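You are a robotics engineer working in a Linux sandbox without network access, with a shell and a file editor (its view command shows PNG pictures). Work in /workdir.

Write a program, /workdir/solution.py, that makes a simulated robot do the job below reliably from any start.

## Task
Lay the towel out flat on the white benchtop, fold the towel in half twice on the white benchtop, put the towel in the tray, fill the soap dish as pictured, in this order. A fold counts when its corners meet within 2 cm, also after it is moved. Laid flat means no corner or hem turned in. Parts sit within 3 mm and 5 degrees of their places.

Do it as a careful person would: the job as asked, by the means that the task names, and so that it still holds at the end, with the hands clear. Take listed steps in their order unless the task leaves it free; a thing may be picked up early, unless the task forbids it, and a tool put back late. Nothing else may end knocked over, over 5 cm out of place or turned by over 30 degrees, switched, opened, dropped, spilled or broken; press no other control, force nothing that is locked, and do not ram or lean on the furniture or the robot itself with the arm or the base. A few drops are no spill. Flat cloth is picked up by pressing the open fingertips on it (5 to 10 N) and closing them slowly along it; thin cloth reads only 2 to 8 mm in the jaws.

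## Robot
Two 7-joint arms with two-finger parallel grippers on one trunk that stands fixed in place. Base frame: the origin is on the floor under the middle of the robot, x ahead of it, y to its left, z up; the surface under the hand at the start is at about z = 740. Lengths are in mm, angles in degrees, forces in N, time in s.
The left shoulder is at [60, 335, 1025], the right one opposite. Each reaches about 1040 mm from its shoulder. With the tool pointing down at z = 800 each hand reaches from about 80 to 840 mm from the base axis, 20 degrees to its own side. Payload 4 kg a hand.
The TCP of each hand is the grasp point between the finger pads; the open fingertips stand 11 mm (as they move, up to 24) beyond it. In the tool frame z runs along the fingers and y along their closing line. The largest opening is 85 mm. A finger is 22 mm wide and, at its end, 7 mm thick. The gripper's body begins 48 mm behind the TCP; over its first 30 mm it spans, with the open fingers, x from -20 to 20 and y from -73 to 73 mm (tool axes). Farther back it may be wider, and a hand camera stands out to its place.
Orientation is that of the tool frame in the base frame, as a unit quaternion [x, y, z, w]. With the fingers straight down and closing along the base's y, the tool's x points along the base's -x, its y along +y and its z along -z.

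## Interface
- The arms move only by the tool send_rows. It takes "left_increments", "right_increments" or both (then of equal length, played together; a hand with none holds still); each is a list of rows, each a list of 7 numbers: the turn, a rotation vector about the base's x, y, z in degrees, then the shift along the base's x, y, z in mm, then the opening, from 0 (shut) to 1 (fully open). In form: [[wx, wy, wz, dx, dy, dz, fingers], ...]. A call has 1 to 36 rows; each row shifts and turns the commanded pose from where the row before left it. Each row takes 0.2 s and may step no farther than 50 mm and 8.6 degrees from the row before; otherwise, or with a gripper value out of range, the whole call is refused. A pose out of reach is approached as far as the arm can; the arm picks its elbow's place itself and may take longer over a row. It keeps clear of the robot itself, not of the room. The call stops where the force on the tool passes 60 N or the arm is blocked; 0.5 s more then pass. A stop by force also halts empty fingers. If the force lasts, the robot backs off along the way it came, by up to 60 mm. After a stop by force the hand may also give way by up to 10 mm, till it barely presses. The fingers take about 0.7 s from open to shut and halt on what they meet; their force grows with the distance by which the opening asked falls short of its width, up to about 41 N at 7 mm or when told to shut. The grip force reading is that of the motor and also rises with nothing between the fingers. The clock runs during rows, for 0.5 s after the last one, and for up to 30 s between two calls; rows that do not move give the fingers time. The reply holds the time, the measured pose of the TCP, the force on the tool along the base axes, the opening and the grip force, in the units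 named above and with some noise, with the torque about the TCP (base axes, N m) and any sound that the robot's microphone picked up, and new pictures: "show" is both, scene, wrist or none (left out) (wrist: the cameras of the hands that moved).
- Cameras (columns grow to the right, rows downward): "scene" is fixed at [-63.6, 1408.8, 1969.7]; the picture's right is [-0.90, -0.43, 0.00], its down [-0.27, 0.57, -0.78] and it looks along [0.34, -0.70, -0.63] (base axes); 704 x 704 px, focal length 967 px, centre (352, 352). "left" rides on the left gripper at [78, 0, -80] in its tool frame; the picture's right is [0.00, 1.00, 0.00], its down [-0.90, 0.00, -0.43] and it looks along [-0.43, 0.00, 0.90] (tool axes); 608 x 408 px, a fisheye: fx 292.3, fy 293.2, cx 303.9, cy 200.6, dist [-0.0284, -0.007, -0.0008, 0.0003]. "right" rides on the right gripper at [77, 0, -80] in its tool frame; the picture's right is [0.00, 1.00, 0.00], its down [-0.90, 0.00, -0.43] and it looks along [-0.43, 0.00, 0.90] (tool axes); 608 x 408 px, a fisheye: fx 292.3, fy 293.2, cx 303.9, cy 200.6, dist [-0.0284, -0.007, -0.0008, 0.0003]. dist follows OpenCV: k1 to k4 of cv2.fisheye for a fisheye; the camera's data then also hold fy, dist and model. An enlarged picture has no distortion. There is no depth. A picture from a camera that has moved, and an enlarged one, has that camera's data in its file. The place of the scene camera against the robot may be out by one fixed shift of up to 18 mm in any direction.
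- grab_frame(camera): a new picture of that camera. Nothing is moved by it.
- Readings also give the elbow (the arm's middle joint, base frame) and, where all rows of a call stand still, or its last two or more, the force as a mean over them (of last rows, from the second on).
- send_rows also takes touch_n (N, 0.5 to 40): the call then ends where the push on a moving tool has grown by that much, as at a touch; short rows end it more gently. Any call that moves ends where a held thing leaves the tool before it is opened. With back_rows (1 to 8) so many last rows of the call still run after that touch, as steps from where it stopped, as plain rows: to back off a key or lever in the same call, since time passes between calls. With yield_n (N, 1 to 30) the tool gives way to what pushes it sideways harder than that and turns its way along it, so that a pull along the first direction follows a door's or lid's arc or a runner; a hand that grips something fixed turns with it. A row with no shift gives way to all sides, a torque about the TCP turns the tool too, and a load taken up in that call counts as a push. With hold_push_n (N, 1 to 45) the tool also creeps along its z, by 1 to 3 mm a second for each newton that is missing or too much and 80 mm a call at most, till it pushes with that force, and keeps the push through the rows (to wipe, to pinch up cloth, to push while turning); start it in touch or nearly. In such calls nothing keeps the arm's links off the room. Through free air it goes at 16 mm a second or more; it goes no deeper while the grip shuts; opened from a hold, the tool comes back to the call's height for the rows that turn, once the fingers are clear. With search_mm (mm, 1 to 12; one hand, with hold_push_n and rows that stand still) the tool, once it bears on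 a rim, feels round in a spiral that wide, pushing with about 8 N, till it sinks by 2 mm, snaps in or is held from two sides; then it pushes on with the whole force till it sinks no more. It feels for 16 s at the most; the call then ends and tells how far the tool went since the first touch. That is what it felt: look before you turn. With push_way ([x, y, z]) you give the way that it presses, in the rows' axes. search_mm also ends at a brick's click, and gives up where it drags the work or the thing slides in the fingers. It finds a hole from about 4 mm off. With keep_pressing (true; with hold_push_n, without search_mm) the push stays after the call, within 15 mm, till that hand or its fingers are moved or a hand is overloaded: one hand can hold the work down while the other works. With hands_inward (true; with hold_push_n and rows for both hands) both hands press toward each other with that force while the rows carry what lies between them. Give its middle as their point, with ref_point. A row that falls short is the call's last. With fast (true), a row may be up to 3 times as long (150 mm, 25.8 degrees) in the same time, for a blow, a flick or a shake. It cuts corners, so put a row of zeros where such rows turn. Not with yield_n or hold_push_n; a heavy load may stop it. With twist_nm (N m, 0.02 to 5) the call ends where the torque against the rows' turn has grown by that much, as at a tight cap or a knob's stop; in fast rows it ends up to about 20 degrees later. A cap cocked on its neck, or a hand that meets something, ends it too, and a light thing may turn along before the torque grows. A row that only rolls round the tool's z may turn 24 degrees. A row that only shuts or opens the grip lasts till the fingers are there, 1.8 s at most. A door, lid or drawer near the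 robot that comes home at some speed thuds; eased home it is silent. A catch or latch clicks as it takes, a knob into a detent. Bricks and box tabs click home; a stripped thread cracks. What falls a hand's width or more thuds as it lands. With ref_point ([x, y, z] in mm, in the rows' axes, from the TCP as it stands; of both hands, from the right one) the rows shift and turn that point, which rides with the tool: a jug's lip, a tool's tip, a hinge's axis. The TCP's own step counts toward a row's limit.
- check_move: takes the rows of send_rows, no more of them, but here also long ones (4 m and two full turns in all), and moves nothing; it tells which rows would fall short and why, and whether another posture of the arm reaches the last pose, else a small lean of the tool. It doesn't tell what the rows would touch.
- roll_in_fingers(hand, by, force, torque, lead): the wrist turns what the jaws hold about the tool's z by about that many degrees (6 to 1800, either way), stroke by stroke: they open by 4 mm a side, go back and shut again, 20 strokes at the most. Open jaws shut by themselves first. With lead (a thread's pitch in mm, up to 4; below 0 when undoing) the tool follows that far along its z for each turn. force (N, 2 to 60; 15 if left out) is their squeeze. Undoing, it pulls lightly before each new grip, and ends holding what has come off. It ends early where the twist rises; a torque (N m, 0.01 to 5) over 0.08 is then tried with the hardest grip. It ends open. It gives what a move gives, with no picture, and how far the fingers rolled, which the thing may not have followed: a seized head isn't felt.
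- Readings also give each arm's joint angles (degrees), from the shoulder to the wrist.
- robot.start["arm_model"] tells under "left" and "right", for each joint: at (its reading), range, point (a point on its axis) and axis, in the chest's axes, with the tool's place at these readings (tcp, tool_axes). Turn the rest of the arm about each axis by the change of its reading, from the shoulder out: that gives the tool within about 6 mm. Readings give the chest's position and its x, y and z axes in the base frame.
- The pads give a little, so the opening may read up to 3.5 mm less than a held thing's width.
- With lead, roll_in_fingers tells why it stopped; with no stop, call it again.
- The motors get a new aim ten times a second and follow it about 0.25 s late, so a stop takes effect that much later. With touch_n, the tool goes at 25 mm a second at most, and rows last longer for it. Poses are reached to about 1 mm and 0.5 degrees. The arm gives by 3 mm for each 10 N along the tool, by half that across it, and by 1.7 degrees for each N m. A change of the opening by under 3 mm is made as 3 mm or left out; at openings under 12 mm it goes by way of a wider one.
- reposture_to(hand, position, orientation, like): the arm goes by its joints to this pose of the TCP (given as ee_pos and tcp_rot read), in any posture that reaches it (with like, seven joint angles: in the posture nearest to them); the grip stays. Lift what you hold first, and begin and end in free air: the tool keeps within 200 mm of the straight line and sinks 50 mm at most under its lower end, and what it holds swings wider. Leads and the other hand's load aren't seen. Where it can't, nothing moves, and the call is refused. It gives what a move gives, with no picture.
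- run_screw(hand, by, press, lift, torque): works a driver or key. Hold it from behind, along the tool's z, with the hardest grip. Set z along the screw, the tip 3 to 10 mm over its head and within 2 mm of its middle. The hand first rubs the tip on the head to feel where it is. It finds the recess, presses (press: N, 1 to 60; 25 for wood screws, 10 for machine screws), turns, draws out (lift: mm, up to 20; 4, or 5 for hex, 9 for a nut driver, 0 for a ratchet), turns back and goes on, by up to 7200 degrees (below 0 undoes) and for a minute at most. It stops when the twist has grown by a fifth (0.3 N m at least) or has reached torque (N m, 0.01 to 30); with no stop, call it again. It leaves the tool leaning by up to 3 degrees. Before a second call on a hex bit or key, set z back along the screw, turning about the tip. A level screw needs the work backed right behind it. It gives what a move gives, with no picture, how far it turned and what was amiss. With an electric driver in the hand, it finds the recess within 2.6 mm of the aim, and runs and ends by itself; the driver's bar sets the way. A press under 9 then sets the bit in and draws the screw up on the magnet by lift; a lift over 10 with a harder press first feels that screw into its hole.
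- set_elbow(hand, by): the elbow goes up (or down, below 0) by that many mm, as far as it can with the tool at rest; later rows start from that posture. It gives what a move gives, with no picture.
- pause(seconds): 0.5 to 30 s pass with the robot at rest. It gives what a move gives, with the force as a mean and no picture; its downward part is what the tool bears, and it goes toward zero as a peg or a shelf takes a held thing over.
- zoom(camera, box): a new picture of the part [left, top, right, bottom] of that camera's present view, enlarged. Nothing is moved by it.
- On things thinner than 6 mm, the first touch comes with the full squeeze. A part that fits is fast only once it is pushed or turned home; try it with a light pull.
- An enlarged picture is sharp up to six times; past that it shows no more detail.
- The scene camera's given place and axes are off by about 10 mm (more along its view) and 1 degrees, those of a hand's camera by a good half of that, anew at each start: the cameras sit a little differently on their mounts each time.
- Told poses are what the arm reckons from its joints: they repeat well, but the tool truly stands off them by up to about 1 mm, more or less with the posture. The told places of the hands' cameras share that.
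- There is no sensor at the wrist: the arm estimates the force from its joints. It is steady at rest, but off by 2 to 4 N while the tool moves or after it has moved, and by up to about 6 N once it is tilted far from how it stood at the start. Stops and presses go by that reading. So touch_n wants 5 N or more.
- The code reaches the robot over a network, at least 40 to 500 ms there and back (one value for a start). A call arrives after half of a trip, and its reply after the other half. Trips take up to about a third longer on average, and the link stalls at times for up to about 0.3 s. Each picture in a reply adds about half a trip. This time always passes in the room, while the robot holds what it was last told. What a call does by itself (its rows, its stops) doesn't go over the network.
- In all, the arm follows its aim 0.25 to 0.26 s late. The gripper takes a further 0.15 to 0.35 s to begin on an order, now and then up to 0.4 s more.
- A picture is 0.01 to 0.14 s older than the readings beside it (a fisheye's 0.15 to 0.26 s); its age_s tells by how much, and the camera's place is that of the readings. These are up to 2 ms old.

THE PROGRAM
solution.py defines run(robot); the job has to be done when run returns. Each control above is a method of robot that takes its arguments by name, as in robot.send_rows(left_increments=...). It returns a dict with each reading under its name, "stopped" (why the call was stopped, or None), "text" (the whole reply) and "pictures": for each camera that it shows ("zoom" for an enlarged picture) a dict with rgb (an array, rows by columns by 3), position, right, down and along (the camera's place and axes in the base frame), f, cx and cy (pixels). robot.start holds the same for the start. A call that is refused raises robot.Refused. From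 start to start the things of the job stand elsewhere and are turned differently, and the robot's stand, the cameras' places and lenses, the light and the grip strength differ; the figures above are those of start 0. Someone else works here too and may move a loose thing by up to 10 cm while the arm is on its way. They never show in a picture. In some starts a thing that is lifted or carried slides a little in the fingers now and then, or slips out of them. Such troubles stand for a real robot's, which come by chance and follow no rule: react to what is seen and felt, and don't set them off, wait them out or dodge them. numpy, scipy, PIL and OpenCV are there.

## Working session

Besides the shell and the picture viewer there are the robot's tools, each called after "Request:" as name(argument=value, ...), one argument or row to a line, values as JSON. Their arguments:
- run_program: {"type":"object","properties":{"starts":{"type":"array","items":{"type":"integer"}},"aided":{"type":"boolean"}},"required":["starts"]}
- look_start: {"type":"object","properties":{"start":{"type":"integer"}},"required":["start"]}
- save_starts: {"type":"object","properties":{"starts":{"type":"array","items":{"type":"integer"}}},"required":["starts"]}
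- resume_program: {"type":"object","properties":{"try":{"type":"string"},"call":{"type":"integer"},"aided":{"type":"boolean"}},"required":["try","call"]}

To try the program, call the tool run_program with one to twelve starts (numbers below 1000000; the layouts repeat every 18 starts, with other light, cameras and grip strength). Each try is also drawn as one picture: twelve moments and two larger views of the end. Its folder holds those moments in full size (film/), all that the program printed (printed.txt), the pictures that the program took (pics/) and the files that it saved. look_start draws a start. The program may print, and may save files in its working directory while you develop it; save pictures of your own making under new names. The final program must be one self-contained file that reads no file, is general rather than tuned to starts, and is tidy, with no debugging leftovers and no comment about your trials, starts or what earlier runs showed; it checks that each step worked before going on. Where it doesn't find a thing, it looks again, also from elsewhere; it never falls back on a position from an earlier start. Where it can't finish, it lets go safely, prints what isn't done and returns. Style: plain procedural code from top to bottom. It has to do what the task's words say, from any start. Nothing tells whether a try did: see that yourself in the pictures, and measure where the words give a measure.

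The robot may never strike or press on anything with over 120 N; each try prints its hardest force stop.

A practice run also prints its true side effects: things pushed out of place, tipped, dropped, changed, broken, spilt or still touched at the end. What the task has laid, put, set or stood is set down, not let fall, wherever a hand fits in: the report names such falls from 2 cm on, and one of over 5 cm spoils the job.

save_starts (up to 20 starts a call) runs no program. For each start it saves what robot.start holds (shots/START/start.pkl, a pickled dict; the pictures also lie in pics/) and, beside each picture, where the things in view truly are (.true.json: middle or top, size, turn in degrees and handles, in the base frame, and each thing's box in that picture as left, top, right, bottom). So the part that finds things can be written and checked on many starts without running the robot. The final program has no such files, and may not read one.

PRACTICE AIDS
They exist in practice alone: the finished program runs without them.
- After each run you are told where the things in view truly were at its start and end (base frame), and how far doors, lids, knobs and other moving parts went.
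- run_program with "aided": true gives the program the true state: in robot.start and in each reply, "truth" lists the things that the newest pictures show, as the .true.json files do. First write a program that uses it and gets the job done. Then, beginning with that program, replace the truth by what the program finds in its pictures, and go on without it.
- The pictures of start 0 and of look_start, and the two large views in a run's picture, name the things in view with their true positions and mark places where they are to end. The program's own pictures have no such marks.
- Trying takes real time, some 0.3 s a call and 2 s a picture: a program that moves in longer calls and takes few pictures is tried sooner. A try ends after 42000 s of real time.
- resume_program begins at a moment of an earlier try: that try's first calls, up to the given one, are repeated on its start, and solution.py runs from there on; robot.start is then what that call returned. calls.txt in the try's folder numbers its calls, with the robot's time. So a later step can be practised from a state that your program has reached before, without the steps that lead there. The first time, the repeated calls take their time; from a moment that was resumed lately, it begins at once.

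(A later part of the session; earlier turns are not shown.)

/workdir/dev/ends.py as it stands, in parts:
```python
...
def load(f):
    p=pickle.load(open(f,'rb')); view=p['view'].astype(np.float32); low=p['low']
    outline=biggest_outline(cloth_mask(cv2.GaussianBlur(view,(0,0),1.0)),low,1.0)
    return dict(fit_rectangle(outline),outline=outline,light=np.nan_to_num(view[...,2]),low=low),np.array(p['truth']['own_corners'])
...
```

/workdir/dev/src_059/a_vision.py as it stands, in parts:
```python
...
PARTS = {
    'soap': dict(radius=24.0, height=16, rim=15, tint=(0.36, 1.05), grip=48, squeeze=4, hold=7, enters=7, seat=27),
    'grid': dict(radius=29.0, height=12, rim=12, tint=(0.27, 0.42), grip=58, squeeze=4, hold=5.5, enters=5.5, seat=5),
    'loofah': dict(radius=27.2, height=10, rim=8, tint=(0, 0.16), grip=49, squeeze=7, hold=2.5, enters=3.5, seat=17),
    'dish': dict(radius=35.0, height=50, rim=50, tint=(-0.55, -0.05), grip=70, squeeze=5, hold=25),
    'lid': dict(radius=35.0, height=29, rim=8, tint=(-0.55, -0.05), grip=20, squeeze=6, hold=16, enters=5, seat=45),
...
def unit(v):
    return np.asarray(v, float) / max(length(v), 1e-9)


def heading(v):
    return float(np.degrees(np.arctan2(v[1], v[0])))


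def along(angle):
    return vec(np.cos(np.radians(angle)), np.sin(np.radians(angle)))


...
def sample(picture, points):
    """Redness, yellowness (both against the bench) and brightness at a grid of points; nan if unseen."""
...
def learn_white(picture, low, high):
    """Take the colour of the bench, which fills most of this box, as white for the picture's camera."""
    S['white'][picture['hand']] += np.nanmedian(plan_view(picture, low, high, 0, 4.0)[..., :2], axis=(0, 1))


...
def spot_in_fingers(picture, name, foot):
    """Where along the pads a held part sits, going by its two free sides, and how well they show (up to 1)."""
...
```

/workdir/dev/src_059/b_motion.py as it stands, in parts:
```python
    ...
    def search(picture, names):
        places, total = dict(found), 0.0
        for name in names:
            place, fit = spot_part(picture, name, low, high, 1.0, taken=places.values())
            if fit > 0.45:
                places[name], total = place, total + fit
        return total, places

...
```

View /workdir/runs/059_start70/film.png

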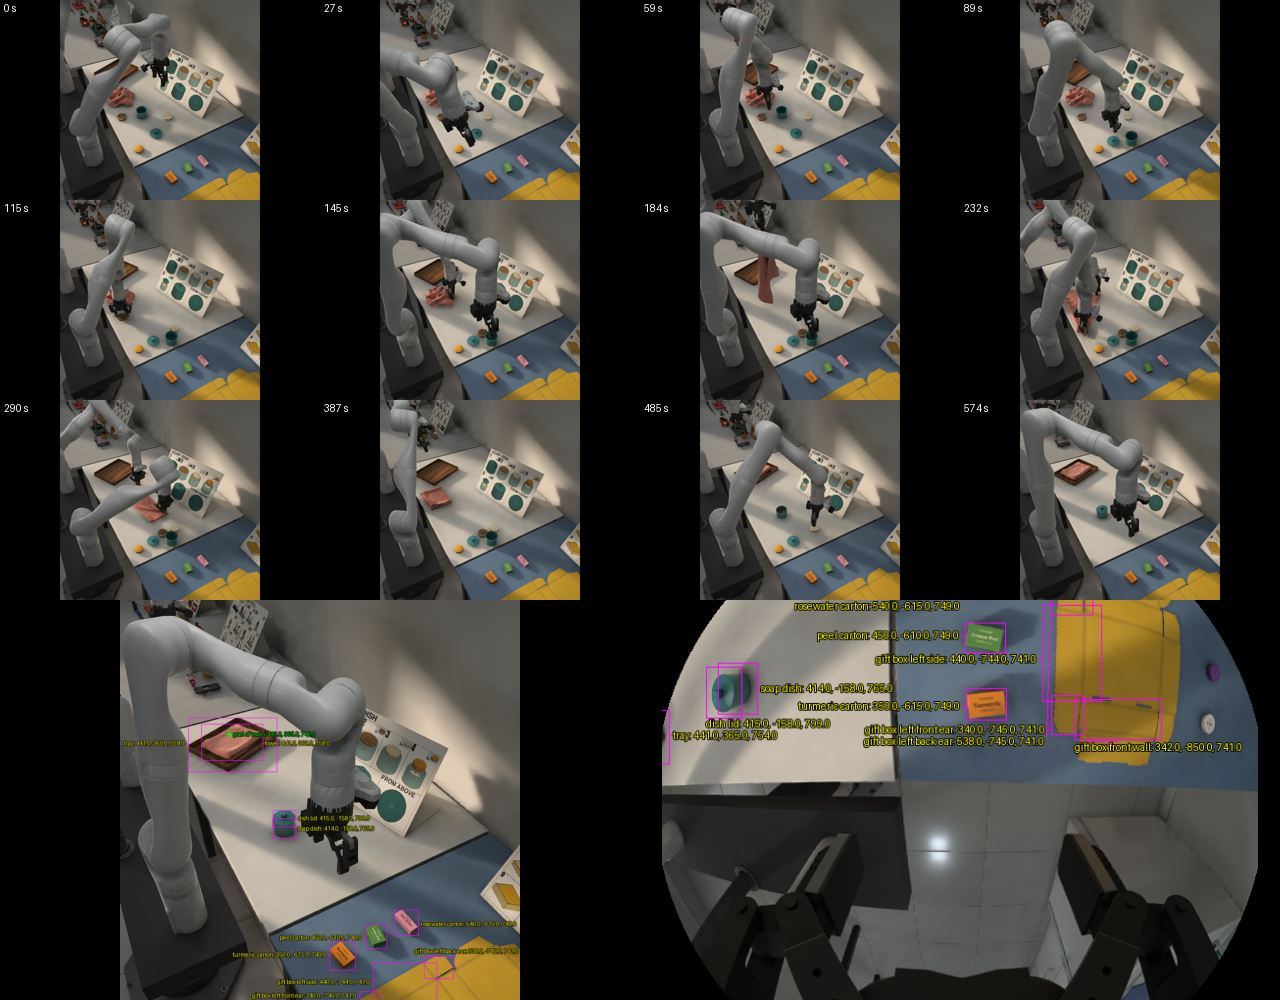

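```bash
cd /workdir; cat dev/inhand.py; grep -n "find_in_hand\|DROP loofah\|fit_mount\|pick_part" runs/057_start56/log.txt | cut -c1-200 | head -50; ls runs/057_start56/pics | tail -5; cat runs/057_start56/pics/$(ls runs/057_start56/pics | grep zoom.json | tail -1); tail -5 runs/057_start56/calls.txt; tail -3 runs/057_start56/log.txt | cut -c1-100
```

```text
import sys,glob,json,re,numpy as np,cv2,pickle
from scipy.spatial.transform import Rotation
exec(''.join(open('/workdir/src/'+n).read() for n in ('a_vision.py',)))
def cases(runs,name='loofah'):
  out=[]
  for run in runs:
   for d in sorted(glob.glob('/workdir/runs/%s*'%run)):
    L=open(d+'/log.txt').read().split('\n'); calls=[l.split() for l in open(d+'/calls.txt') if l[0].isdigit()]
    rd=next(l for l in L if ' ready ' in l); g=re.findall(r'right:(\([^)]*\))',rd); white,mount=np.array(eval(g[0])),np.array(eval(g[1]))
    for i,l in enumerate(L):
        m=re.search(r'^\s*(\S+) #\d+ measure \(pic,%s,(\(.*?\)),(\S+),12\) -> (\S+)'%name,l)
        if not m: continue
        g0=np.array(eval(m.group(2))); k=sum(1 for x in L[:i] if re.search(r'measure \(pic,\w+,\(.*?\),\S+,12\)',x))
        Z=sorted(glob.glob(d+'/pics/*_zoom.json')); P=[json.load(open(x))['position'] for x in Z]
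        H=[Z[j] for j in range(1,len(Z)) if np.linalg.norm(np.subtract(P[j],P[j-1]))<.5 and P[j][2]<975]
        if k>=len(H): continue
        f=H[k][:-5]; n=int(f[-8:-5])
        p=json.load(open(f+'.json')); p['rgb']=cv2.imread(f+'.png')[...,::-1].copy(); p['position']=np.array(p['position']); p['hand']='right'
        ax=np.array([p['right'],p['down'],p['along']]).T; own=np.array([[0,1,0],[-.9,0,-.43],[-.43,0,.9]]).T
        p['tool']=Rotation.from_matrix(ax@np.linalg.inv(own))
        out.append(dict(pic=p,guess=np.array(eval(m.group(2)),float),lift=float(m.group(3)),got=eval(m.group(4)),white=white,mount=mount,tag=d[-11:].replace('start','')+':%d'%n))
  return out
def use(c): S['white']={'right':c['white']}; S['mount']={'right':c['mount']}
if __name__=='__main__':
    cs=cases(sys.argv[1:]); ims=[]
    for c in cs:
        use(c); im=c['pic']['rgb'][...,::-1].copy()
        for ctr,col in ((c['guess'],(0,255,0)),(c['got'],(0,0,255))):
            if ctr is None: continue
            for a in range(0,360,10):
                q=project(c['pic'],vec(*(np.array(ctr)+27.2*along(a)),BENCH+c['lift']+8)); cv2.circle(im,tuple(int(x) for x in q),2,col,-1)
        im=cv2.resize(im,(300,300)); cv2.putText(im,c['tag'],(3,15),0,.5,(0,0,255),1); ims.append(im)
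    while len(ims)%6: ims.append(np.zeros_like(ims[0]))
    cv2.imwrite('/workdir/view/m.png',np.vstack([np.hstack(ims[i:i+6]) for i in range(0,len(ims),6)])); print(len(cs))
1:  34.9 #15 fit_mount  -> ((-8.3,-2.92,-3.9,0.46,-0.46,0.19),0.23) 
2:  34.9 #15 fit_mount  -> ((-8.0,-2.95,-3.7,0.46,-0.52,0.19),0.15) 
5:  53.0 #23 pick_part (loofah,(467,-522)) -> 75 L(330,580,340) w85.2 F(0,0,0) R(706,-421,1.56) w45.2 F(-1,0,2)
9:  72.1 #32 pick_part (soap,(371,-522)) -> 180 L(330,580,340) w85.2 F(0,0,0) R(468,-369,7.9) w47.6 F(0,0,0)
13:  87.6 #41 pick_part (grid,(419,-442)) -> 180 L(330,580,340) w85.2 F(-1,0,0) R(570,-346,5.1) w58.0 F(0,0,0)
17: 103.3 #50 pick_part (lid,(635,-522)) -> 105 L(330,580,340) w85.2 F(-1,0,0) R(670,-213,15.9) w19.6 F(0,0,1)
86: 411.9 #179 pick_part (soap,(373,-519)) -> 180 L(330,580,340) w85.2 F(0,0,0) R(370,-520,7.0) w47.3 F(0,0,0)
87: 413.2 #181 find_in_hand () -> None L(330,580,340) w85.2 F(0,0,0) R(373,-518,46.9) w47.3 F(-1,-1,-1)
89: 428.7 #192 pick_part (soap,(373,-519)) -> 180 L(330,580,340) w85.2 F(0,0,0) R(372,-526,7.4) w47.3 F(0,0,0)
91: 430.1 #194 find_in_hand () -> None L(330,580,340) w85.2 F(0,0,0) R(372,-520,47.3) w47.3 F(0,-1,0)
93: 447.0 #206 pick_part (soap,(372,-519)) -> 180 L(330,580,340) w85.2 F(0,0,0) R(372,-519,6.7) w47.3 F(-1,0,0)
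95: 448.4 #208 find_in_hand () -> None L(330,580,340) w85.2 F(0,0,-1) R(373,-520,47.0) w47.3 F(-1,0,0)
97: 466.1 #218 pick_part (soap,(372,-519)) -> 180 L(330,580,340) w85.2 F(0,0,0) R(365,-507,6.1) w47.3 F(0,0,2)
99: 467.5 #220 find_in_hand () -> None L(330,580,340) w85.2 F(0,0,0) R(373,-520,46.2) w47.3 F(-1,0,-1)
103: 484.0 #231 pick_part (loofah,(466,-523)) -> 180 L(330,580,340) w85.2 F(0,0,0) R(465,-523,3.4) w45.6 F(0,0,2)
104: 485.3 #233 find_in_hand () -> None L(330,580,340) w85.2 F(0,0,0) R(465,-523,42.2) w45.6 F(0,0,-1)
106: 504.8 #247 pick_part (loofah,(466,-523)) -> 180 L(330,580,340) w85.2 F(0,0,0) R(469,-523,3.1) w45.2 F(0,0,4)
107: 504.8 #247 DROP loofah B -3.60 -0.12 (45.6,48.8,51.7,55.6,58.8,58.8) (-3.1,0.03,-25.3)
108: 506.2 #249 find_in_hand () -> None L(330,580,340) w85.2 F(0,0,0) R(465,-523,41.8) w45.2 F(0,0,0)
110: 524.8 #263 pick_part (loofah,(465,-523)) -> 180 L(330,580,340) w85.2 F(0,0,0) R(469,-524,3.3) w44.9 F(-1,0,1)
111: 524.8 #263 DROP loofah C -3.48 0.52 (47.6,50.3,53.6,56.4,59.7,59.7) (-2.84,0.57,-25.0)
112: 526.1 #265 find_in_hand () -> None L(330,580,340) w85.2 F(0,0,0) R(465,-523,42.2) w44.9 F(0,0,-1)
114: 543.9 #275 pick_part (loofah,(465,-523)) -> 180 L(330,580,340) w85.2 F(0,0,0) R(468,-523,2.56) w45.2 F(1,-1,2)
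115: 543.9 #275 DROP loofah D -3.39 0.41 (60.0,60.0) (-2.96,0.84,-25.3)
116: 545.3 #277 find_in_hand () -> None L(330,580,340) w85.2 F(0,0,0) R(464,-523,41.5) w45.2 F(0,0,-1)
118: 552.1 #283 DROP loofah A -3.87 0.28 (59.7) (-3.2,0.15,-24.5)
120: 560.1 #288 pick_part (soap,(372,-519)) -> 180 L(330,580,340) w85.2 F(0,0,-1) R(371,-520,7.4) w47.3 F(0,0,0)
121: 561.4 #290 find_in_hand () -> None L(330,580,340) w85.2 F(0,0,-1) R(372,-518,47.2) w47.3 F(-1,0,-1)
123: 576.7 #301 pick_part (soap,(371,-519)) -> 180 L(330,580,340) w85.2 F(0,0,0) R(371,-518,6.4) w47.3 F(0,0,0)
125: 578.0 #303 find_in_hand () -> None L(330,580,340) w85.2 F(0,0,0) R(371,-518,46.5) w47.3 F(0,0,0)
127: 594.3 #315 pick_part (soap,(372,-519)) -> 180 L(330,580,340) w85.2 F(0,0,0) R(370,-519,6.8) w47.3 F(-1,0,0)
129: 595.6 #317 find_in_hand () -> None L(330,580,340) w85.2 F(0,0,0) R(372,-519,47.1) w47.3 F(-1,-1,-1)
131: 614.6 #327 pick_part (soap,(372,-519)) -> 180 L(330,580,340) w85.2 F(0,0,0) R(365,-513,7.1) w47.3 F(0,0,1)
133: 615.9 #329 find_in_hand () -> None L(330,580,340) w85.2 F(0,0,0) R(372,-519,46.6) w47.3 F(-1,0,0)
137: 631.5 #340 pick_part (loofah,(465,-522)) -> 180 L(330,580,340) w85.2 F(0,0,0) R(469,-523,3.3) w45.2 F(0,0,4)
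138: 632.9 #342 find_in_hand () -> None L(330,580,340) w85.2 F(0,0,0) R(465,-521,42.0) w45.2 F(0,0,0)
140: 650.2 #356 pick_part (loofah,(465,-523)) -> 180 L(330,580,340) w85.2 F(0,0,0) R(467,-522,3.3) w44.9 F(-1,0,2)
141: 650.2 #356 DROP loofah B -3.13 -0.63 (45.2,48.5,52.4,55.6,58.5,58.5) (-4.1,-0.46,-25.2)
142: 651.6 #358 find_in_hand () -> None L(330,580,340) w85.2 F(0,0,0) R(464,-522,42.2) w44.9 F(0,0,-1)
144: 670.8 #372 pick_part (loofah,(464,-523)) -> 180 L(330,580,340) w85.2 F(0,0,0) R(468,-523,3.3) w45.2 F(0,-1,4)
145: 670.8 #372 DROP loofah C -2.96 -0.60 (47.3,50.0,53.2,57.1,60.0,60.0) (-1.95,-0.24,-25.3)
146: 672.2 #374 find_in_hand () -> None L(330,580,340) w85.2 F(0,0,0) R(465,-523,41.9) w45.2 F(0,0,-1)
148: 690.3 #384 pick_part (loofah,(464,-524)) -> 180 L(330,580,340) w85.2 F(0,0,0) R(468,-524,2.72) w44.9 F(0,0,3)
149: 690.3 #384 DROP loofah D -3.80 0.60 (60.4,60.4) (-4.6,0.65,-25.2)
150: 691.6 #386 find_in_hand () -> None L(330,580,340) w85.2 F(0,0,0) R(464,-524,41.2) w44.9 F(1,0,-1)
152: 698.2 #392 DROP loofah A -3.51 -0.08 (59.2) (-4.0,0.27,-24.7)
154: 706.2 #397 pick_part (soap,(371,-519)) -> 180 L(330,580,340) w85.2 F(0,0,0) R(372,-518,7.0) w47.3 F(0,0,0)
155: 707.6 #399 find_in_hand () -> None L(330,580,340) w85.2 F(0,0,0) R(372,-519,47.5) w47.3 F(-1,0,-1)
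157: 722.2 #410 pick_part (soap,(371,-519)) -> 180 L(330,580,340) w85.2 F(0,0,0) R(381,-515,7.2) w47.3 F(0,0,1)
159: 723.6 #412 find_in_hand () -> None L(330,580,340) w85.2 F(0,0,0) R(371,-519,47.2) w47.3 F(0,0,-1)
566_zoom.png
572_right.json
572_right.png
573_zoom.json
573_zoom.png
{"position": [370.7, -518.7, 946.4], "right": [0.0, -1.0, 0.0016], "down": [-0.9042, 0.0006, 0.427], "along": [-0.427, -0.0014, -0.9042], "f": 544.3, "cx": 285.6, "cy": 511.5, "age_s": 0.213}518 764.6 s send_rows
519 765.8 s send_rows
520 767.1 s send_rows
521 767.2 s grab_frame
522 767.3 s zoom
    raise RuntimeError('end of the experiment')
RuntimeError: end of the experiment
```

```bash
cd /workdir; (for s in 60 61 62 63 66 67 68 71; do timeout 560 python3 dev/replay.py 059 $s > /tmp/rep$s.txt 2>&1 & done; wait); cat /tmp/rep{60,61,62,63,66,67,68,71}.txt | sed -E 's/[0-9]+:([0-9]+%)/\1/g; s/strip/st/g' | cut -c1-520
```

```text
059_start60 31% 45% 54% 
   142:FLAT 93% 189:st(162x409 h8) 199:st(156x408 h8) 203:st(156x408 h11 end+1 12/1) 206:st(156x408 h7 end-1 3/3) 221:stack(158x213 h6) 224:stack(159x212 h12 m15.0) 232:stack(158x212 h13 m15.1) 235:stack(158x211 h12 m14.0) 238:stack(158x214 h5) 254:TRAY(163x216 h13 m15.7)
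059_start61 25% 35% 38% 48% 51% 77% 32% 53% 35% 27% 37% 44% 36% 39% 57% 52% 89% 314:st(157x393 h9) 323:st(150x390 h11) 326:st(150x387 h13 end+1 15/8) 330:st(151x395 h10 end-1 5/4) 344:stack(151x207 h3) 348:stack(149x209 h9 m3.2) 355:stack(151x207 h10 m5.0) 358:stack(151x207 h10 m3.9) 376:TRAY(166x225 h9 m13.8)
059_start62 32% 42% 28% 30% 31% 31% 41% 33% 28% 34% 50% 56% 99% 256:st(162x416 h10) 266:st(158x414 h15) 269:st(157x415 h18 end+1 20/1) 272:st(158x414 h16) 283:stX(168x466 h26 end-1 36/31) 36% 39% 30% 33% 47% 50% 88% 
   384:FLAT 398:stX(161x422 h11) 407:stX(157x422 h13) 410:stX(157x421 h12 end+1 17/11) 413:stX(157x422 h14) 43% 40% 42% 47% 43% 57% 100% 519:st(165x415 h8) 528:st(159x415 h10) 531:st(159x412 h11 end+1 13/2) 534:st(159x416 h8 end-1 6/4) 549:stack(160x212 h10) 552:stack(159x214 h18 m10.3) 559:stack(160x213 h16 m11.4) 562:stack(160x213 h15 m10.4) 565:stack(160x212 h10) 580:TRAY(166x219 h11 m12.6)
059_start63 28% 43% 47% 86% 
   167:FLAT 182:st(161x401 h30) 41% 53% 
   225:FLAT 239:st(160x408 h7) 249:st(155x407 h10) 252:st(154x407 h13 end+1 14/6) 255:st(154x412 h5 end-1 4/3) 271:stack(159x207 h3) 274:stack(158x204 h9 m9.0) 281:stack(157x203 h11 m9.4) 284:stack(158x203 h10 m7.0) 303:TRAY(162x216 h15 m18.9) 16% 38% 38% 29% 78% 28% 26% 35% 44% 49% 
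   459:FLAT 90% 
   488:FLAT 
   503:FLAT 516:st(151x410 h16) 526:st(155x411 h17) 529:st(154x410 h18 end+1 15/3) 532:st(155x414 h18 end-1 2/2) 546:stack(158x217 h6) 549:stack(158x217 h15 m25.6) 27% 50% 55% 87% 
   616:FLAT 629:st(152x406 h15) 639:st(156x406 h18) 642:st(156x408 h18 end+1 11/5) 645:st(156x406 h17 end-1 5/5) 659:stack(162x213 h6) 662:stack(160x215 h13 m9.0) 670:stack(159x213 h13 m10.0) 673:stack(160x213 h13 m9.0) 691:stack(157x211 h15 m15.5) 24% 25% 29% 44% 55% 89% 
   778:FLAT 791:st(154x414 h7) 800:st(154x415 h11) 803:st(154x414 h10 end+1 17/11) 806:st(154x414 h11) 47% 51% 
   842:FLAT 856:st(161x406 h10) 865:st(155x407 h11) 868:stX(155x409 h54 end+1 14/3) 871:st(155x406 h8 end-1 7/5) 885:stack(156x207 h11) 888:stack(157x205 h18 m13.8) 896:stack(157x206 h18 m15.3) 899:stack(157x205 h16 m15.2) 916:TRAY(164x220 h21 m23.0) 15% 28% 35% 52% 52% 90% 
   1013:FLAT 1026:st(152x412 h9) 1036:st(151x411 h12) 1039:st(151x412 h12 end+1 9/2) 1042:st(151x414 h11 end-1 4/2) 1056:stack(159x214 h8) 1059:stack(159x214 h15 m24.8) 24% 49% 53% 87% 57% 56% 
   1148:FLAT 1161:st(158x406 h8) 1170:st(153x404 h10) 1173:st(153x404 h11 end+1 12/6) 1176:st(152x403 h11 end-1 4/4) 1190:stack(160x211 h11) 1193:stack(159x210 h17 m16.7) 1201:stack(158x210 h19 m20.7) 1204:stack(159x210 h18 m17.1) 1221:TRAY(165x221 h19 m23.9) 27% 27% 38% 33% 39% 43% 83% 
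   1328:FLAT 1341:st(152x409 h14) 1350:st(156x409 h17) 1353:stX(155x410 h58 end+1 16/8) 1356:st(155x412 h17 end-1 3/1) 1370:stack(158x213 h10) 1373:stack(158x209 h16 m12.5) 1380:stack(157x209 h17 m12.1) 1383:stack(158x209 h17 m13.4) 1401:TRAY(162x216 h14 m15.7)
059_start66 26% 41% 46% 90% 
   154:FLAT 169:st(152x408 h4) 179:st(151x406 h4) 183:st(151x405 h6 end+1 13/7) 186:st(150x409 h3 end-1 3/1) 202:stack(156x208 h13) 205:stack(161x213 h17 m20.8) 216:stX(152x371 h68 end-1 34/29) 230:stX(150x409 h38 end-1 3/2) 246:stX(155x431 h6 end-1 4/2) 41% 39% 35% 29% 39% 43% 49% 54% 91% 
   384:FLAT 398:st(153x406 h13) 407:st(151x405 h13) 410:st(152x402 h15 end+1 16/4) 413:st(152x409 h15 end-1 4/2) 428:stack(157x206 h8) 431:stack(159x209 h12 m14.7) 438:stack(157x207 h13 m16.2) 441:stack(158x207 h11 m15.2) 444:stack(161x205 h9) 459:TRAY(164x218 h12 m10.0)
059_start67 29% 34% 47% 76% 52% 53% 86% 
   196:FLAT 211:st(156x408 h6) 221:st(152x405 h7) 224:st(151x404 h10 end+1 13/7) 227:st(150x405 h10 end-1 6/5) 242:stack(155x207 h9) 246:stack(156x208 h15 m16.1) 253:stack(155x208 h18 m17.0) 256:stack(154x208 h16 m16.0) 259:stack(154x208 h10) 275:TRAY(167x216 h11 m10.0)
059_start68 28% 40% 43% 
   115:FLAT 131:st(162x405 h10) 141:st(155x404 h10) 144:st(153x401 h14 end+1 16/4) 148:st(154x405 h11 end-1 8/6) 164:stack(156x203 h14) 167:stack(156x203 h21 m12.9) 175:stack(155x202 h18 m13.0) 178:stack(155x202 h18 m11.3) 181:stack(156x202 h12) 196:stack(153x210 h10 m14.7) 19% 219:stack(155x192 h10) 18% 243:stackX(153x198 h55) 27% 25% 285:stX(167x453 h12 end-1 7/4) 298:stX(170x432 h50) 50% 41% 51% 94% 
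   370:FLAT 384:st(154x406 h18) 393:st(153x406 h19) 396:st(153x404 h20 end+1 19/10) 400:st(154x406 h18) 39% 47% 46% 55% 
   462:FLAT 476:st(167x411 h13) 485:st(163x410 h12) 488:st(161x410 h17 end+1 32/23) 491:st(163x409 h12) 42% 36% 52% 92% 
   558:FLAT 574:st(155x410 h7) 583:st(153x408 h8) 586:st(152x405 h11 end+1 18/12) 589:st(153x410 h9) 48% 53% 
   631:FLAT 644:st(163x408 h14) 653:st(161x406 h11) 656:st(160x405 h16 end+1 32/24) 659:st(161x405 h11) 32% 47% 32% 52% 87% 62% 55% 93% 31% 42% 48% 92% 
   834:FLAT 849:st(156x406 h19) 858:st(153x406 h20) 861:st(153x401 h20 end+1 19/9) 864:st(153x407 h19) 874:st(154x401 h23 end-1 1/0) 887:stX(182x426 h69 end-1 4/4) 43% 51% 
   928:FLAT 941:st(160x406 h9) 950:st(153x405 h10) 953:st(151x401 h13 end+1 17/3) 956:st(151x408 h7 end-1 4/4) 971:stack(155x201 h8) 974:stack(154x201 h12 m9.4) 981:stack(153x201 h14 m11.3) 984:stack(154x201 h11 m10.6) 987:stack(156x199 h10) 1001:TRAY(159x211 h16 m16.6)
059_start71 25% 47% 49% 
   129:FLAT 144:st(160x405 h11) 155:st(156x406 h12) 158:st(155x404 h15 end+1 19/3) 161:st(156x406 h12) 173:stX(156x434 h4 end-1 5/5) 60% 66% 48% 53% 90% 91% 
   271:FLAT 285:st(161x402 h5) 295:st(156x403 h6) 298:st(154x404 h9 end+1 12/3) 301:st(154x404 h5 end-1 7/5) 316:stack(154x209 h9) 319:stack(156x205 h15 m11.2) 327:stack(155x204 h12 m12.2) 330:stack(154x204 h12 m11.4) 333:stack(154x206 h7) 348:TRAY(163x217 h14 m14.0)
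```

```bash
cd /workdir; cat > dev/inhand2.py <<'EOF'
import sys,glob,json,re,os,pickle,numpy as np,cv2
sys.path.insert(0,'dev'); from replay import m,pic,num,rgb,Rotation
np.set_printoptions(precision=1)
def tool_of(p):
    ax=np.array([p['right'],p['down'],p['along']]).T; own=np.array([[0,1,0],[-.9,0,-.43],[-.43,0,.9]]).T
    return Rotation.from_matrix(ax@np.linalg.inv(own))
def cases():
  out=[]
  for d in sorted(glob.glob('runs/057_start*')):
    L=open(d+'/log.txt').read().split('\n'); T=[(int(l.split()[0]),float(l.split()[1]),l.split()[3]) for l in open(d+'/calls.txt')]
    mount=np.array(eval(re.search(r'-> \((\(.*?\))',[l for l in L if 'fit_mount' in l][-1]).group(1)))
    fs=sorted(glob.glob(d+'/pics/*_right.png'),key=num); fs=[f for f in fs if num(f)>0]
    S=m.S; S.clear(); S.update(mount={h:np.zeros(6) for h in m.HANDS},white={h:np.zeros(2) for h in m.HANDS}); m.learn_white(pic(fs[0],'right'),(450,-400),(750,400)); white=S['white']['right'].copy()
    Z=[pic(z,'right') for z in sorted(glob.glob(d+'/pics/*_zoom.png'),key=num)]
    Z=[z for z in Z if z['position'][2]<915]; H=[i for i,l in enumerate(L) if 'find_in_hand' in l and '!!' not in l]
    if len(Z)!=len(H): print(d,len(Z),len(H)); continue
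    for z,i in zip(Z,H):
        name=re.search(r'pick_part \((\w+)',[l for l in L[:i] if 'pick_part' in l][-1]).group(1)
        drop=next((l for l in L[i+1:i+6] if 'DROP' in l),None)
        if not drop or name not in drop: continue
        w=drop.split(); dx,dy=float(w[5]),float(w[6]); foot=np.array(eval(w[8]))
        z['tool']=tool_of(z); tip=np.array(eval(re.search(r'R(\(.*?\))',L[i]).group(1)),float)
        out.append(dict(pic=z,name=name,mount=mount,white=white,d=(dx,dy),foot=foot,tip=tip,tag=d[-2:],off=None))
  return out
def use(c): m.S['white']={'right':c['white']}; m.S['mount']={'right':c['mount']}
if __name__=='__main__':
    cs=cases(); pickle.dump(cs,open('/tmp/inhand.pkl','wb')); ims=[]; seen={}
    for c in cs:
        if c['name']!='loofah': continue
        seen.setdefault(c['tag'],[]).append(c['d'][0])
        if len(seen[c['tag']])!=2: continue
        im=cv2.resize(c['pic']['rgb'][...,::-1].copy(),(375,375)); cv2.putText(im,'%s %s'%(c['tag'],c['d']),(3,15),0,.5,(0,0,255),1); ims.append(im)
    print(seen)
    while len(ims)%4: ims.append(np.zeros_like(ims[0]))
    cv2.imwrite('view/m.png',np.vstack([np.hstack(ims[i:i+4]) for i in range(0,len(ims),4)]))
EOF
python3 dev/inhand2.py
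```

```text
{'48': [-0.1, -0.32, -0.32, 0.12], '49': [-0.84, -0.87, -0.5, -0.6, -0.12, -0.99, -0.08, -1.0], '50': [-0.23, -0.33, -1.03, 0.03, -0.18], '51': [-2.3, -2.46, -1.81, -1.41, -1.91, -1.92, -1.86, -2.13, -1.99, -2.02, -1.89, -1.64], '52': [-0.55, -1.06, -0.36, -0.96], '53': [-1.85, -1.51, -1.8, -1.85, -1.93, -1.21, -1.49, -2.16], '54': [-1.46, -0.8, -0.98, -0.59], '55': [-0.45, -0.5, -0.3, -0.4, -0.16, -0.41, -0.46, -0.22], '56': [-3.6, -3.48, -3.39, -3.87, -3.13, -2.96, -3.8, -3.51], '57': [-0.23, -0.1, -0.1, 0.27, 1.32, 0.05, 0.29, -0.47], '58': [-0.74, 0.08, -0.15, -0.11, -0.73, 0.33, 0.52, -0.33], '59': [-0.75, -1.01, -1.25, -0.93, -0.55, -1.94, -1.5, -1.13, -0.78]}
```

View /workdir/view/m.png

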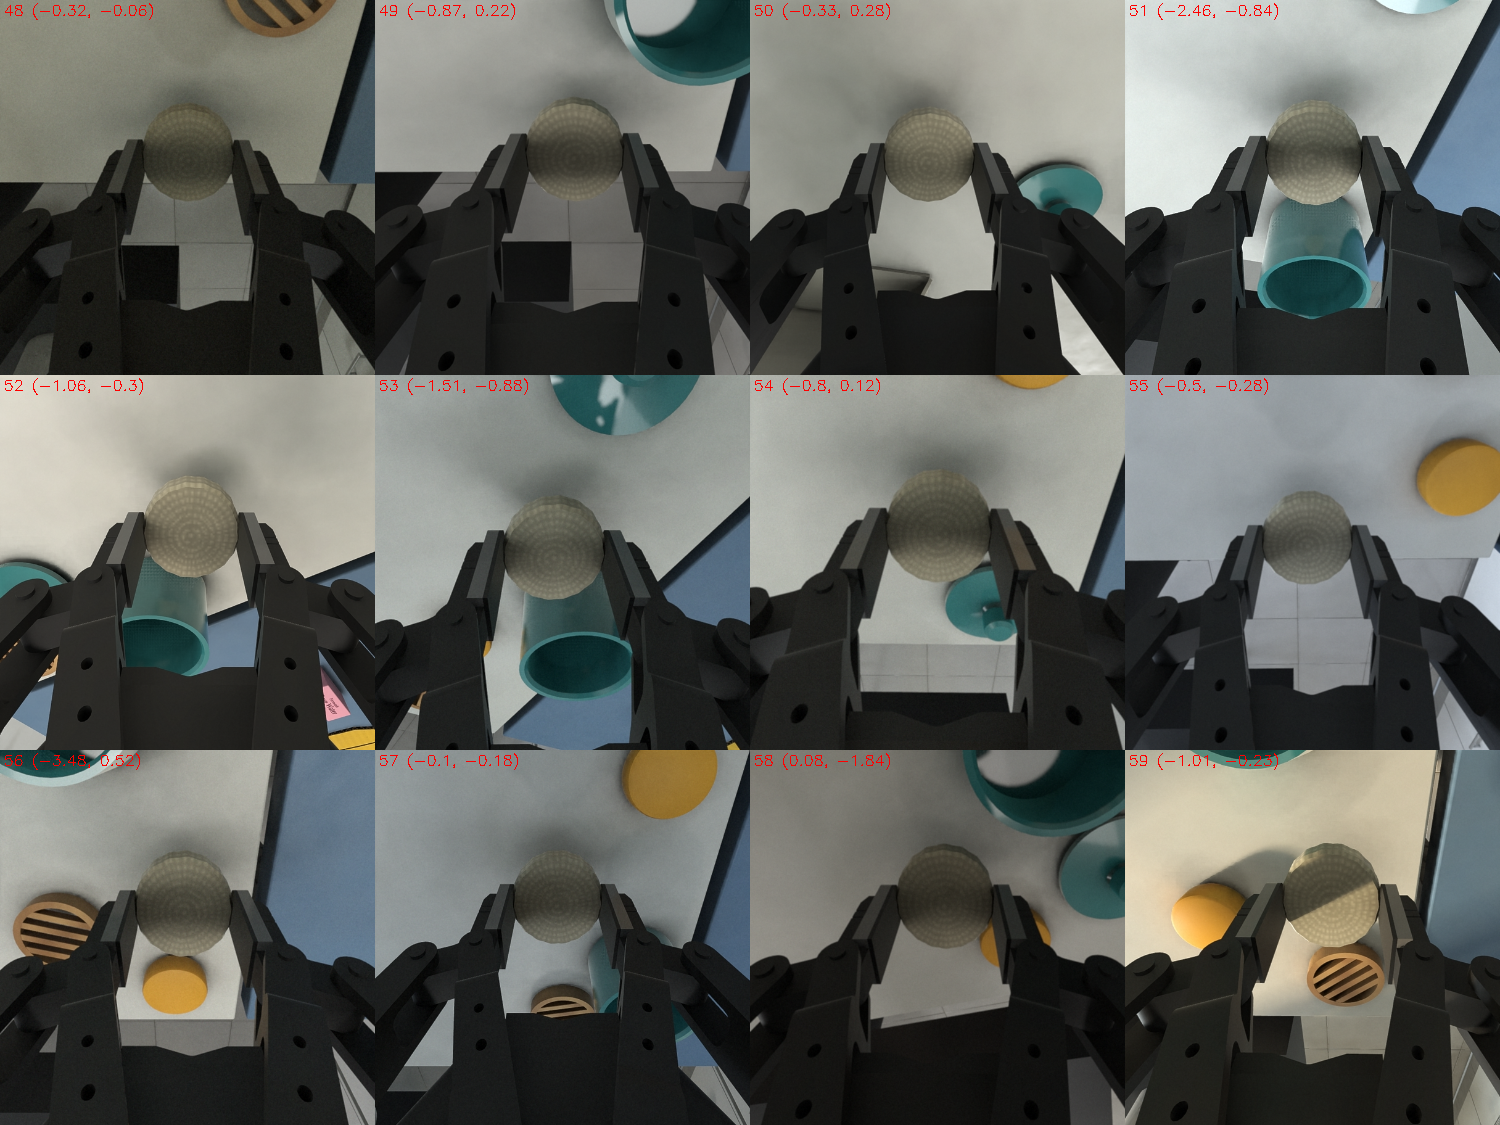

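```bash
cd /workdir; cat > dev/inhand3.py <<'EOF'
import sys; sys.path.insert(0,'dev')
from inhand2 import *
cs=[c for c in pickle.load(open('/tmp/inhand.pkl','rb')) if c['name']=='loofah']
def profiles(picture,name,foot,radius=None):
    part,way=m.PARTS[name],m.unit(picture['tool'].apply([1,0,0])[:2]); slides=np.arange(-13,13.1,.25); out=[]
    for side,height in ((1,1),(-1,part['rim'])):
        arc=np.array([side*part['radius']*m.along(m.heading(way)+a) for a in range(-44,45,4)])
        points=np.full((len(arc),len(slides),3),m.BENCH+foot[2]+height); points[...,:2]=foot[:2]+arc[:,None]+slides[:,None]*way
        view=cv2.GaussianBlur(m.sample(picture,points),(0,0),3.0,sigmaY=.7)
        edges=np.nan_to_num(np.linalg.norm(np.gradient(view,axis=1)*(1.5,1.5,1),axis=-1)); out.append((np.tanh(edges/.02).mean(0),np.median(edges,0)))
    return slides,way,out
if __name__=='__main__':
  import matplotlib; matplotlib.use('Agg'); import matplotlib.pyplot as P
  fig,ax=P.subplots(3,4,figsize=(16,10)); ax=ax.ravel()
  for c in cs:
    use(c); p=c['pic']; way=m.unit(p['tool'].apply([1,0,0])[:2])
    foot=np.r_[c['tip'][:2],40.]; old,f=m.spot_in_fingers(p,'loofah',foot)
    true=old+way*c['d'][0]*np.sign(way@m.along(m.heading(p['tool'].apply([0,1,0]))-90)); c['true']=true
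    s,way,o=profiles(p,'loofah',np.r_[true,40.]); a=ax[int(c['tag'])-48]; a.plot(s,o[0][0],'r',lw=.6); a.plot(s,o[1][0],'b',lw=.6); a.set_title(c['tag']); a.axvline(0,color='k'); a.grid(True)
  P.tight_layout(); P.savefig('view/m.png',dpi=85); pickle.dump(cs,open('/tmp/inhand3.pkl','wb'))
EOF
python3 dev/inhand3.py 2>&1 | tail -3
```

```text
    import matplotlib; matplotlib.use('Agg'); import matplotlib.pyplot as P
    ^^^^^^^^^^^^^^^^^
ModuleNotFoundError: No module named 'matplotlib'
```

```bash
cd /workdir; python3 - <<'EOF'
s=open('dev/inhand3.py').read(); i=s.index("if __name__")
s=s[:i]+'''if __name__=='__main__':
  ims=[np.full((300,400,3),255,np.uint8) for _ in range(12)]
  for c in cs:
    use(c); p=c['pic']; way=m.unit(p['tool'].apply([1,0,0])[:2])
    foot=np.r_[c['tip'][:2],40.]; old,f=m.spot_in_fingers(p,'loofah',foot)
    true=old+way*c['d'][0]*np.sign(way@m.along(m.heading(p['tool'].apply([0,1,0]))-90)); c['true']=true
    s,way,o=profiles(p,'loofah',np.r_[true,40.]); a=ims[int(c['tag'])-48]
    for x in range(-12,13,2): cv2.line(a,(200+15*x,0),(200+15*x,300),(0,0,0) if x==0 else (220,220,220))
    for k,col in ((0,(0,0,255)),(1,(255,0,0))): cv2.polylines(a,[np.c_[200+15*s,290-280*o[k][0]].astype(np.int32)],False,col,1)
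    cv2.putText(a,c['tag'],(5,20),0,.7,(0,0,0),2)
  cv2.imwrite('view/m.png',np.vstack([np.hstack(ims[i:i+4]) for i in range(0,12,4)])); pickle.dump(cs,open('/tmp/inhand3.pkl','wb'))
'''
open('dev/inhand3.py','w').write(s)
EOF
python3 dev/inhand3.py 2>&1 | tail -3
```

```text
(no output)
```

View /workdir/view/m.png

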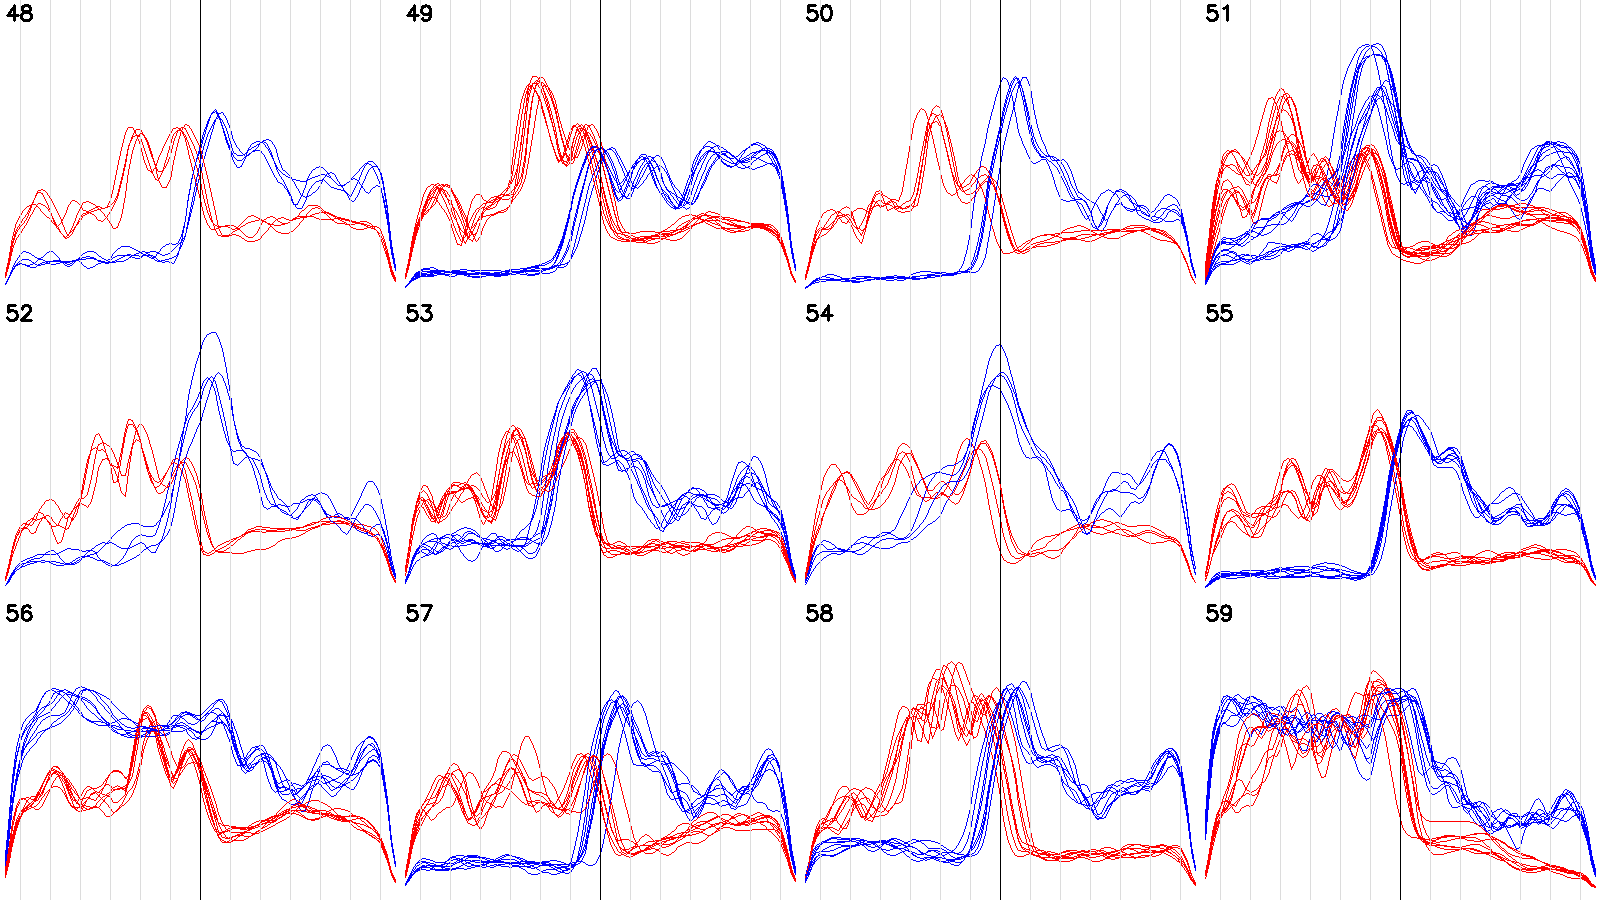

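```bash
cd /workdir; cat > dev/inhand4.py <<'EOF'
import sys; sys.path.insert(0,'dev')
from inhand2 import *
from scipy.ndimage import maximum_filter1d,uniform_filter1d
cs=pickle.load(open('/tmp/inhand3.pkl','rb'))
def sides(picture,name,foot):
    part,way=m.PARTS[name],m.unit(picture['tool'].apply([1,0,0])[:2]); slides=np.arange(-18,18.1,.25); out=[]
    for side,height in ((1,1),(-1,part['rim'])):
        arc=np.array([side*part['radius']*m.along(m.heading(way)+a) for a in range(-44,45,4)])
        points=np.full((len(arc),len(slides),3),m.BENCH+foot[2]+height); points[...,:2]=foot[:2]+arc[:,None]+slides[:,None]*way
        out.append(cv2.GaussianBlur(m.sample(picture,points),(0,0),3.0,sigmaY=.7))
    return slides,out
def E(view,w=(1.5,1.5,1),k=.02): return np.tanh(np.nan_to_num(np.linalg.norm(np.gradient(view,axis=1)*w,axis=-1))/k).mean(0)
sh=lambda a,mm:np.roll(a,-int(round(mm*4)))
def old(n,f): return E(n)*E(f)
def fall(n,f): a,b=E(n),E(f); return sh(a,-1)-sh(a,1)+sh(b,.75)-sh(b,-1.25)
def fallw(n,f): a,b=uniform_filter1d(E(n),12),uniform_filter1d(E(f),12); return sh(a,-1.5)-sh(a,1.5)+sh(b,1.5)-sh(b,-1.5)
def oldshift(n,f): return sh(E(n),-1)*sh(E(f),.75)
def chroma(n,f): return sh(E(n,(1,1,0),.004),-1)*sh(E(f,(1,1,0),.004),.75)
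def yellow(n,f):
    a,b=(np.median(np.gradient(np.nan_to_num(v[...,1]),axis=1),0) for v in (n,f)); return np.tanh(-sh(a,-1)/.01)+np.tanh(sh(b,.75)/.01)
def yel2(n,f):
    a,b=(np.tanh(np.gradient(np.nan_to_num(v[...,1]),axis=1)/.006).mean(0) for v in (n,f)); return -sh(a,-1)+sh(b,.75)
def mix(n,f): return yel2(n,f)+fall(n,f)
def bright(n,f):
    a,b=E(n),E(f); return (sh(a,-1)-.7*sh(a,1)).clip(.02)*(sh(b,.75)-.7*sh(b,-1.25)).clip(.02)
R={}
for c in cs:
    use(c); s,(n,f)=sides(c['pic'],'loofah',np.r_[c['true'],40.]); ok=abs(s)<=13
    for g in (old,oldshift,fall,fallw,chroma,yellow,yel2,mix,bright): R.setdefault(g.__name__,[]).append((int(c['tag']),s[ok][g(n,f)[ok].argmax()]))
for k,v in R.items():
    v=np.array(v); print('%9s mean %.2f sd %.2f worst %.1f'%(k,v[:,1].mean(),v[:,1].std(),abs(v[:,1]).max()),[round(float(v[v[:,0]==t,1].mean()),1) for t in range(48,60)])
EOF
python3 dev/inhand4.py; grep -h "OFF loofah" -m1 runs/058*/log.txt | cut -c1-80; for d in runs/058*; do grep -A1 "pick_part (loofah" $d/log.txt | head -1 | cut -c1-70; done
```

```text
      old mean -1.06 sd 1.08 worst 3.8 [-0.1, -0.7, -0.3, -2.0, -0.8, -1.7, -1.0, -0.3, -3.4, 0.1, -0.1, -1.1]
 oldshift mean -0.66 sd 0.89 worst 2.5 [0.1, -0.4, 0.1, -1.6, -0.2, -1.2, -0.6, -0.2, -2.3, 0.5, -0.0, -0.5]
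     fall mean -0.92 sd 1.99 worst 13.0 [0.0, -0.8, -0.1, -3.4, -0.4, -1.9, -0.7, -0.2, -1.2, 0.3, 0.0, -0.2]
    fallw mean -2.00 sd 3.17 worst 13.0 [-0.1, -1.4, -0.8, -3.9, -1.1, -2.8, -0.9, -0.2, -9.4, 0.1, -0.4, -0.0]
   chroma mean -0.55 sd 0.86 worst 2.8 [0.1, -0.5, 0.1, -1.7, -0.5, -1.2, -0.8, -0.4, -0.7, 0.6, -0.1, -0.4]
   yellow mean -0.62 sd 1.69 worst 13.0 [0.1, -0.5, 0.0, -2.0, -0.5, -1.3, -0.6, -0.2, 0.4, 0.3, -0.1, -1.4]
     yel2 mean -0.19 sd 1.12 worst 2.5 [0.1, -0.5, 0.2, -1.9, -0.4, -1.3, -0.8, -0.2, 1.7, 0.6, -0.2, 1.1]
      mix mean -0.38 sd 0.90 worst 4.2 [0.0, -0.5, -0.1, -1.9, -0.4, -1.2, -0.8, -0.2, 0.8, 0.3, -0.1, 0.2]
   bright mean -0.71 sd 1.66 worst 12.8 [0.0, -0.5, -0.1, -2.2, -0.4, -1.3, -0.7, -0.2, -1.5, 0.3, 0.0, -0.4]
 100.4 #54 OFF loofah (0.97,0.20) true (0.00,0.00,-3.0) tilt 0 dish moved (-0.63
  99.7 #54 OFF loofah (-0.15,0.48) true (0.00,0.00,-3.0) tilt 0 dish moved (0.28
 116.9 #54 OFF loofah (-0.20,0.32) true (1.00,1.00,-3.0) tilt 0 dish moved (-0.2
  97.3 #54 OFF loofah (0.60,0.07) true (1.00,1.00,-3.0) tilt 0 dish moved (-0.00
 131.7 #56 OFF loofah (1.98,-0.94) true (1.00,-1.00,-3.0) tilt 0 dish moved (-0.
  97.8 #54 OFF loofah (-0.02,0.02) true (2.00,0.00,-3.0) tilt 0 dish moved (-0.1
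 102.1 #54 OFF loofah (0.51,1.12) true (1.00,1.00,-3.0) tilt 0 dish moved (0.36,
 131.5 #65 OFF loofah (0.77,0.03) true (0.00,0.00,-3.0) tilt 0 dish moved (0.03,
  97.3 #54 OFF loofah (-0.31,-0.62) true (0.00,0.00,-3.0) tilt 0 dish moved (0.5
 100.2 #54 OFF loofah (-0.45,-0.40) true (-1.00,-2.00,-3.0) tilt 0 dish moved (-
 147.5 #78 OFF loofah (-0.35,-0.01) true (1.00,0.00,-3.0) tilt 0 dish moved (0.0
 113.9 #54 OFF loofah (-0.13,-0.50) true (0.00,0.00,-3.0) tilt 0 dish moved (-0.
  83.5 #41 pick_part (loofah,(563,-352)) -> 105 L(330,580,340) w85.2 F
  81.3 #41 pick_part (loofah,(438,-445)) -> 105 L(330,580,340) w85.2 F
  95.1 #41 pick_part (loofah,(521,-298)) -> 90 L(330,580,340) w85.2 F(
  81.6 #41 pick_part (loofah,(430,-36.2)) -> 180 L(330,580,340) w85.1 
 109.0 #43 pick_part (loofah,(411,-162)) -> 240 L(330,580,340) w85.1 F
  81.4 #41 pick_part (loofah,(553,-420)) -> 180 L(330,580,340) w85.1 F
  84.8 #41 pick_part (loofah,(700,-225)) -> 240 L(330,580,340) w85.1 F
 114.7 #52 pick_part (loofah,(564,-445)) -> 180 L(330,580,340) w85.2 F
  80.8 #41 pick_part (loofah,(557,-475)) -> 90 L(330,580,340) w85.2 F(
  83.4 #41 pick_part (loofah,(559,-292)) -> 180 L(330,580,340) w85.2 F
 130.2 #65 pick_part (loofah,(462,-430)) -> 180 L(330,580,340) w85.2 F
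  92.2 #41 pick_part (loofah,(549,-283)) -> 120 L(330,580,340) w85.1 F
```

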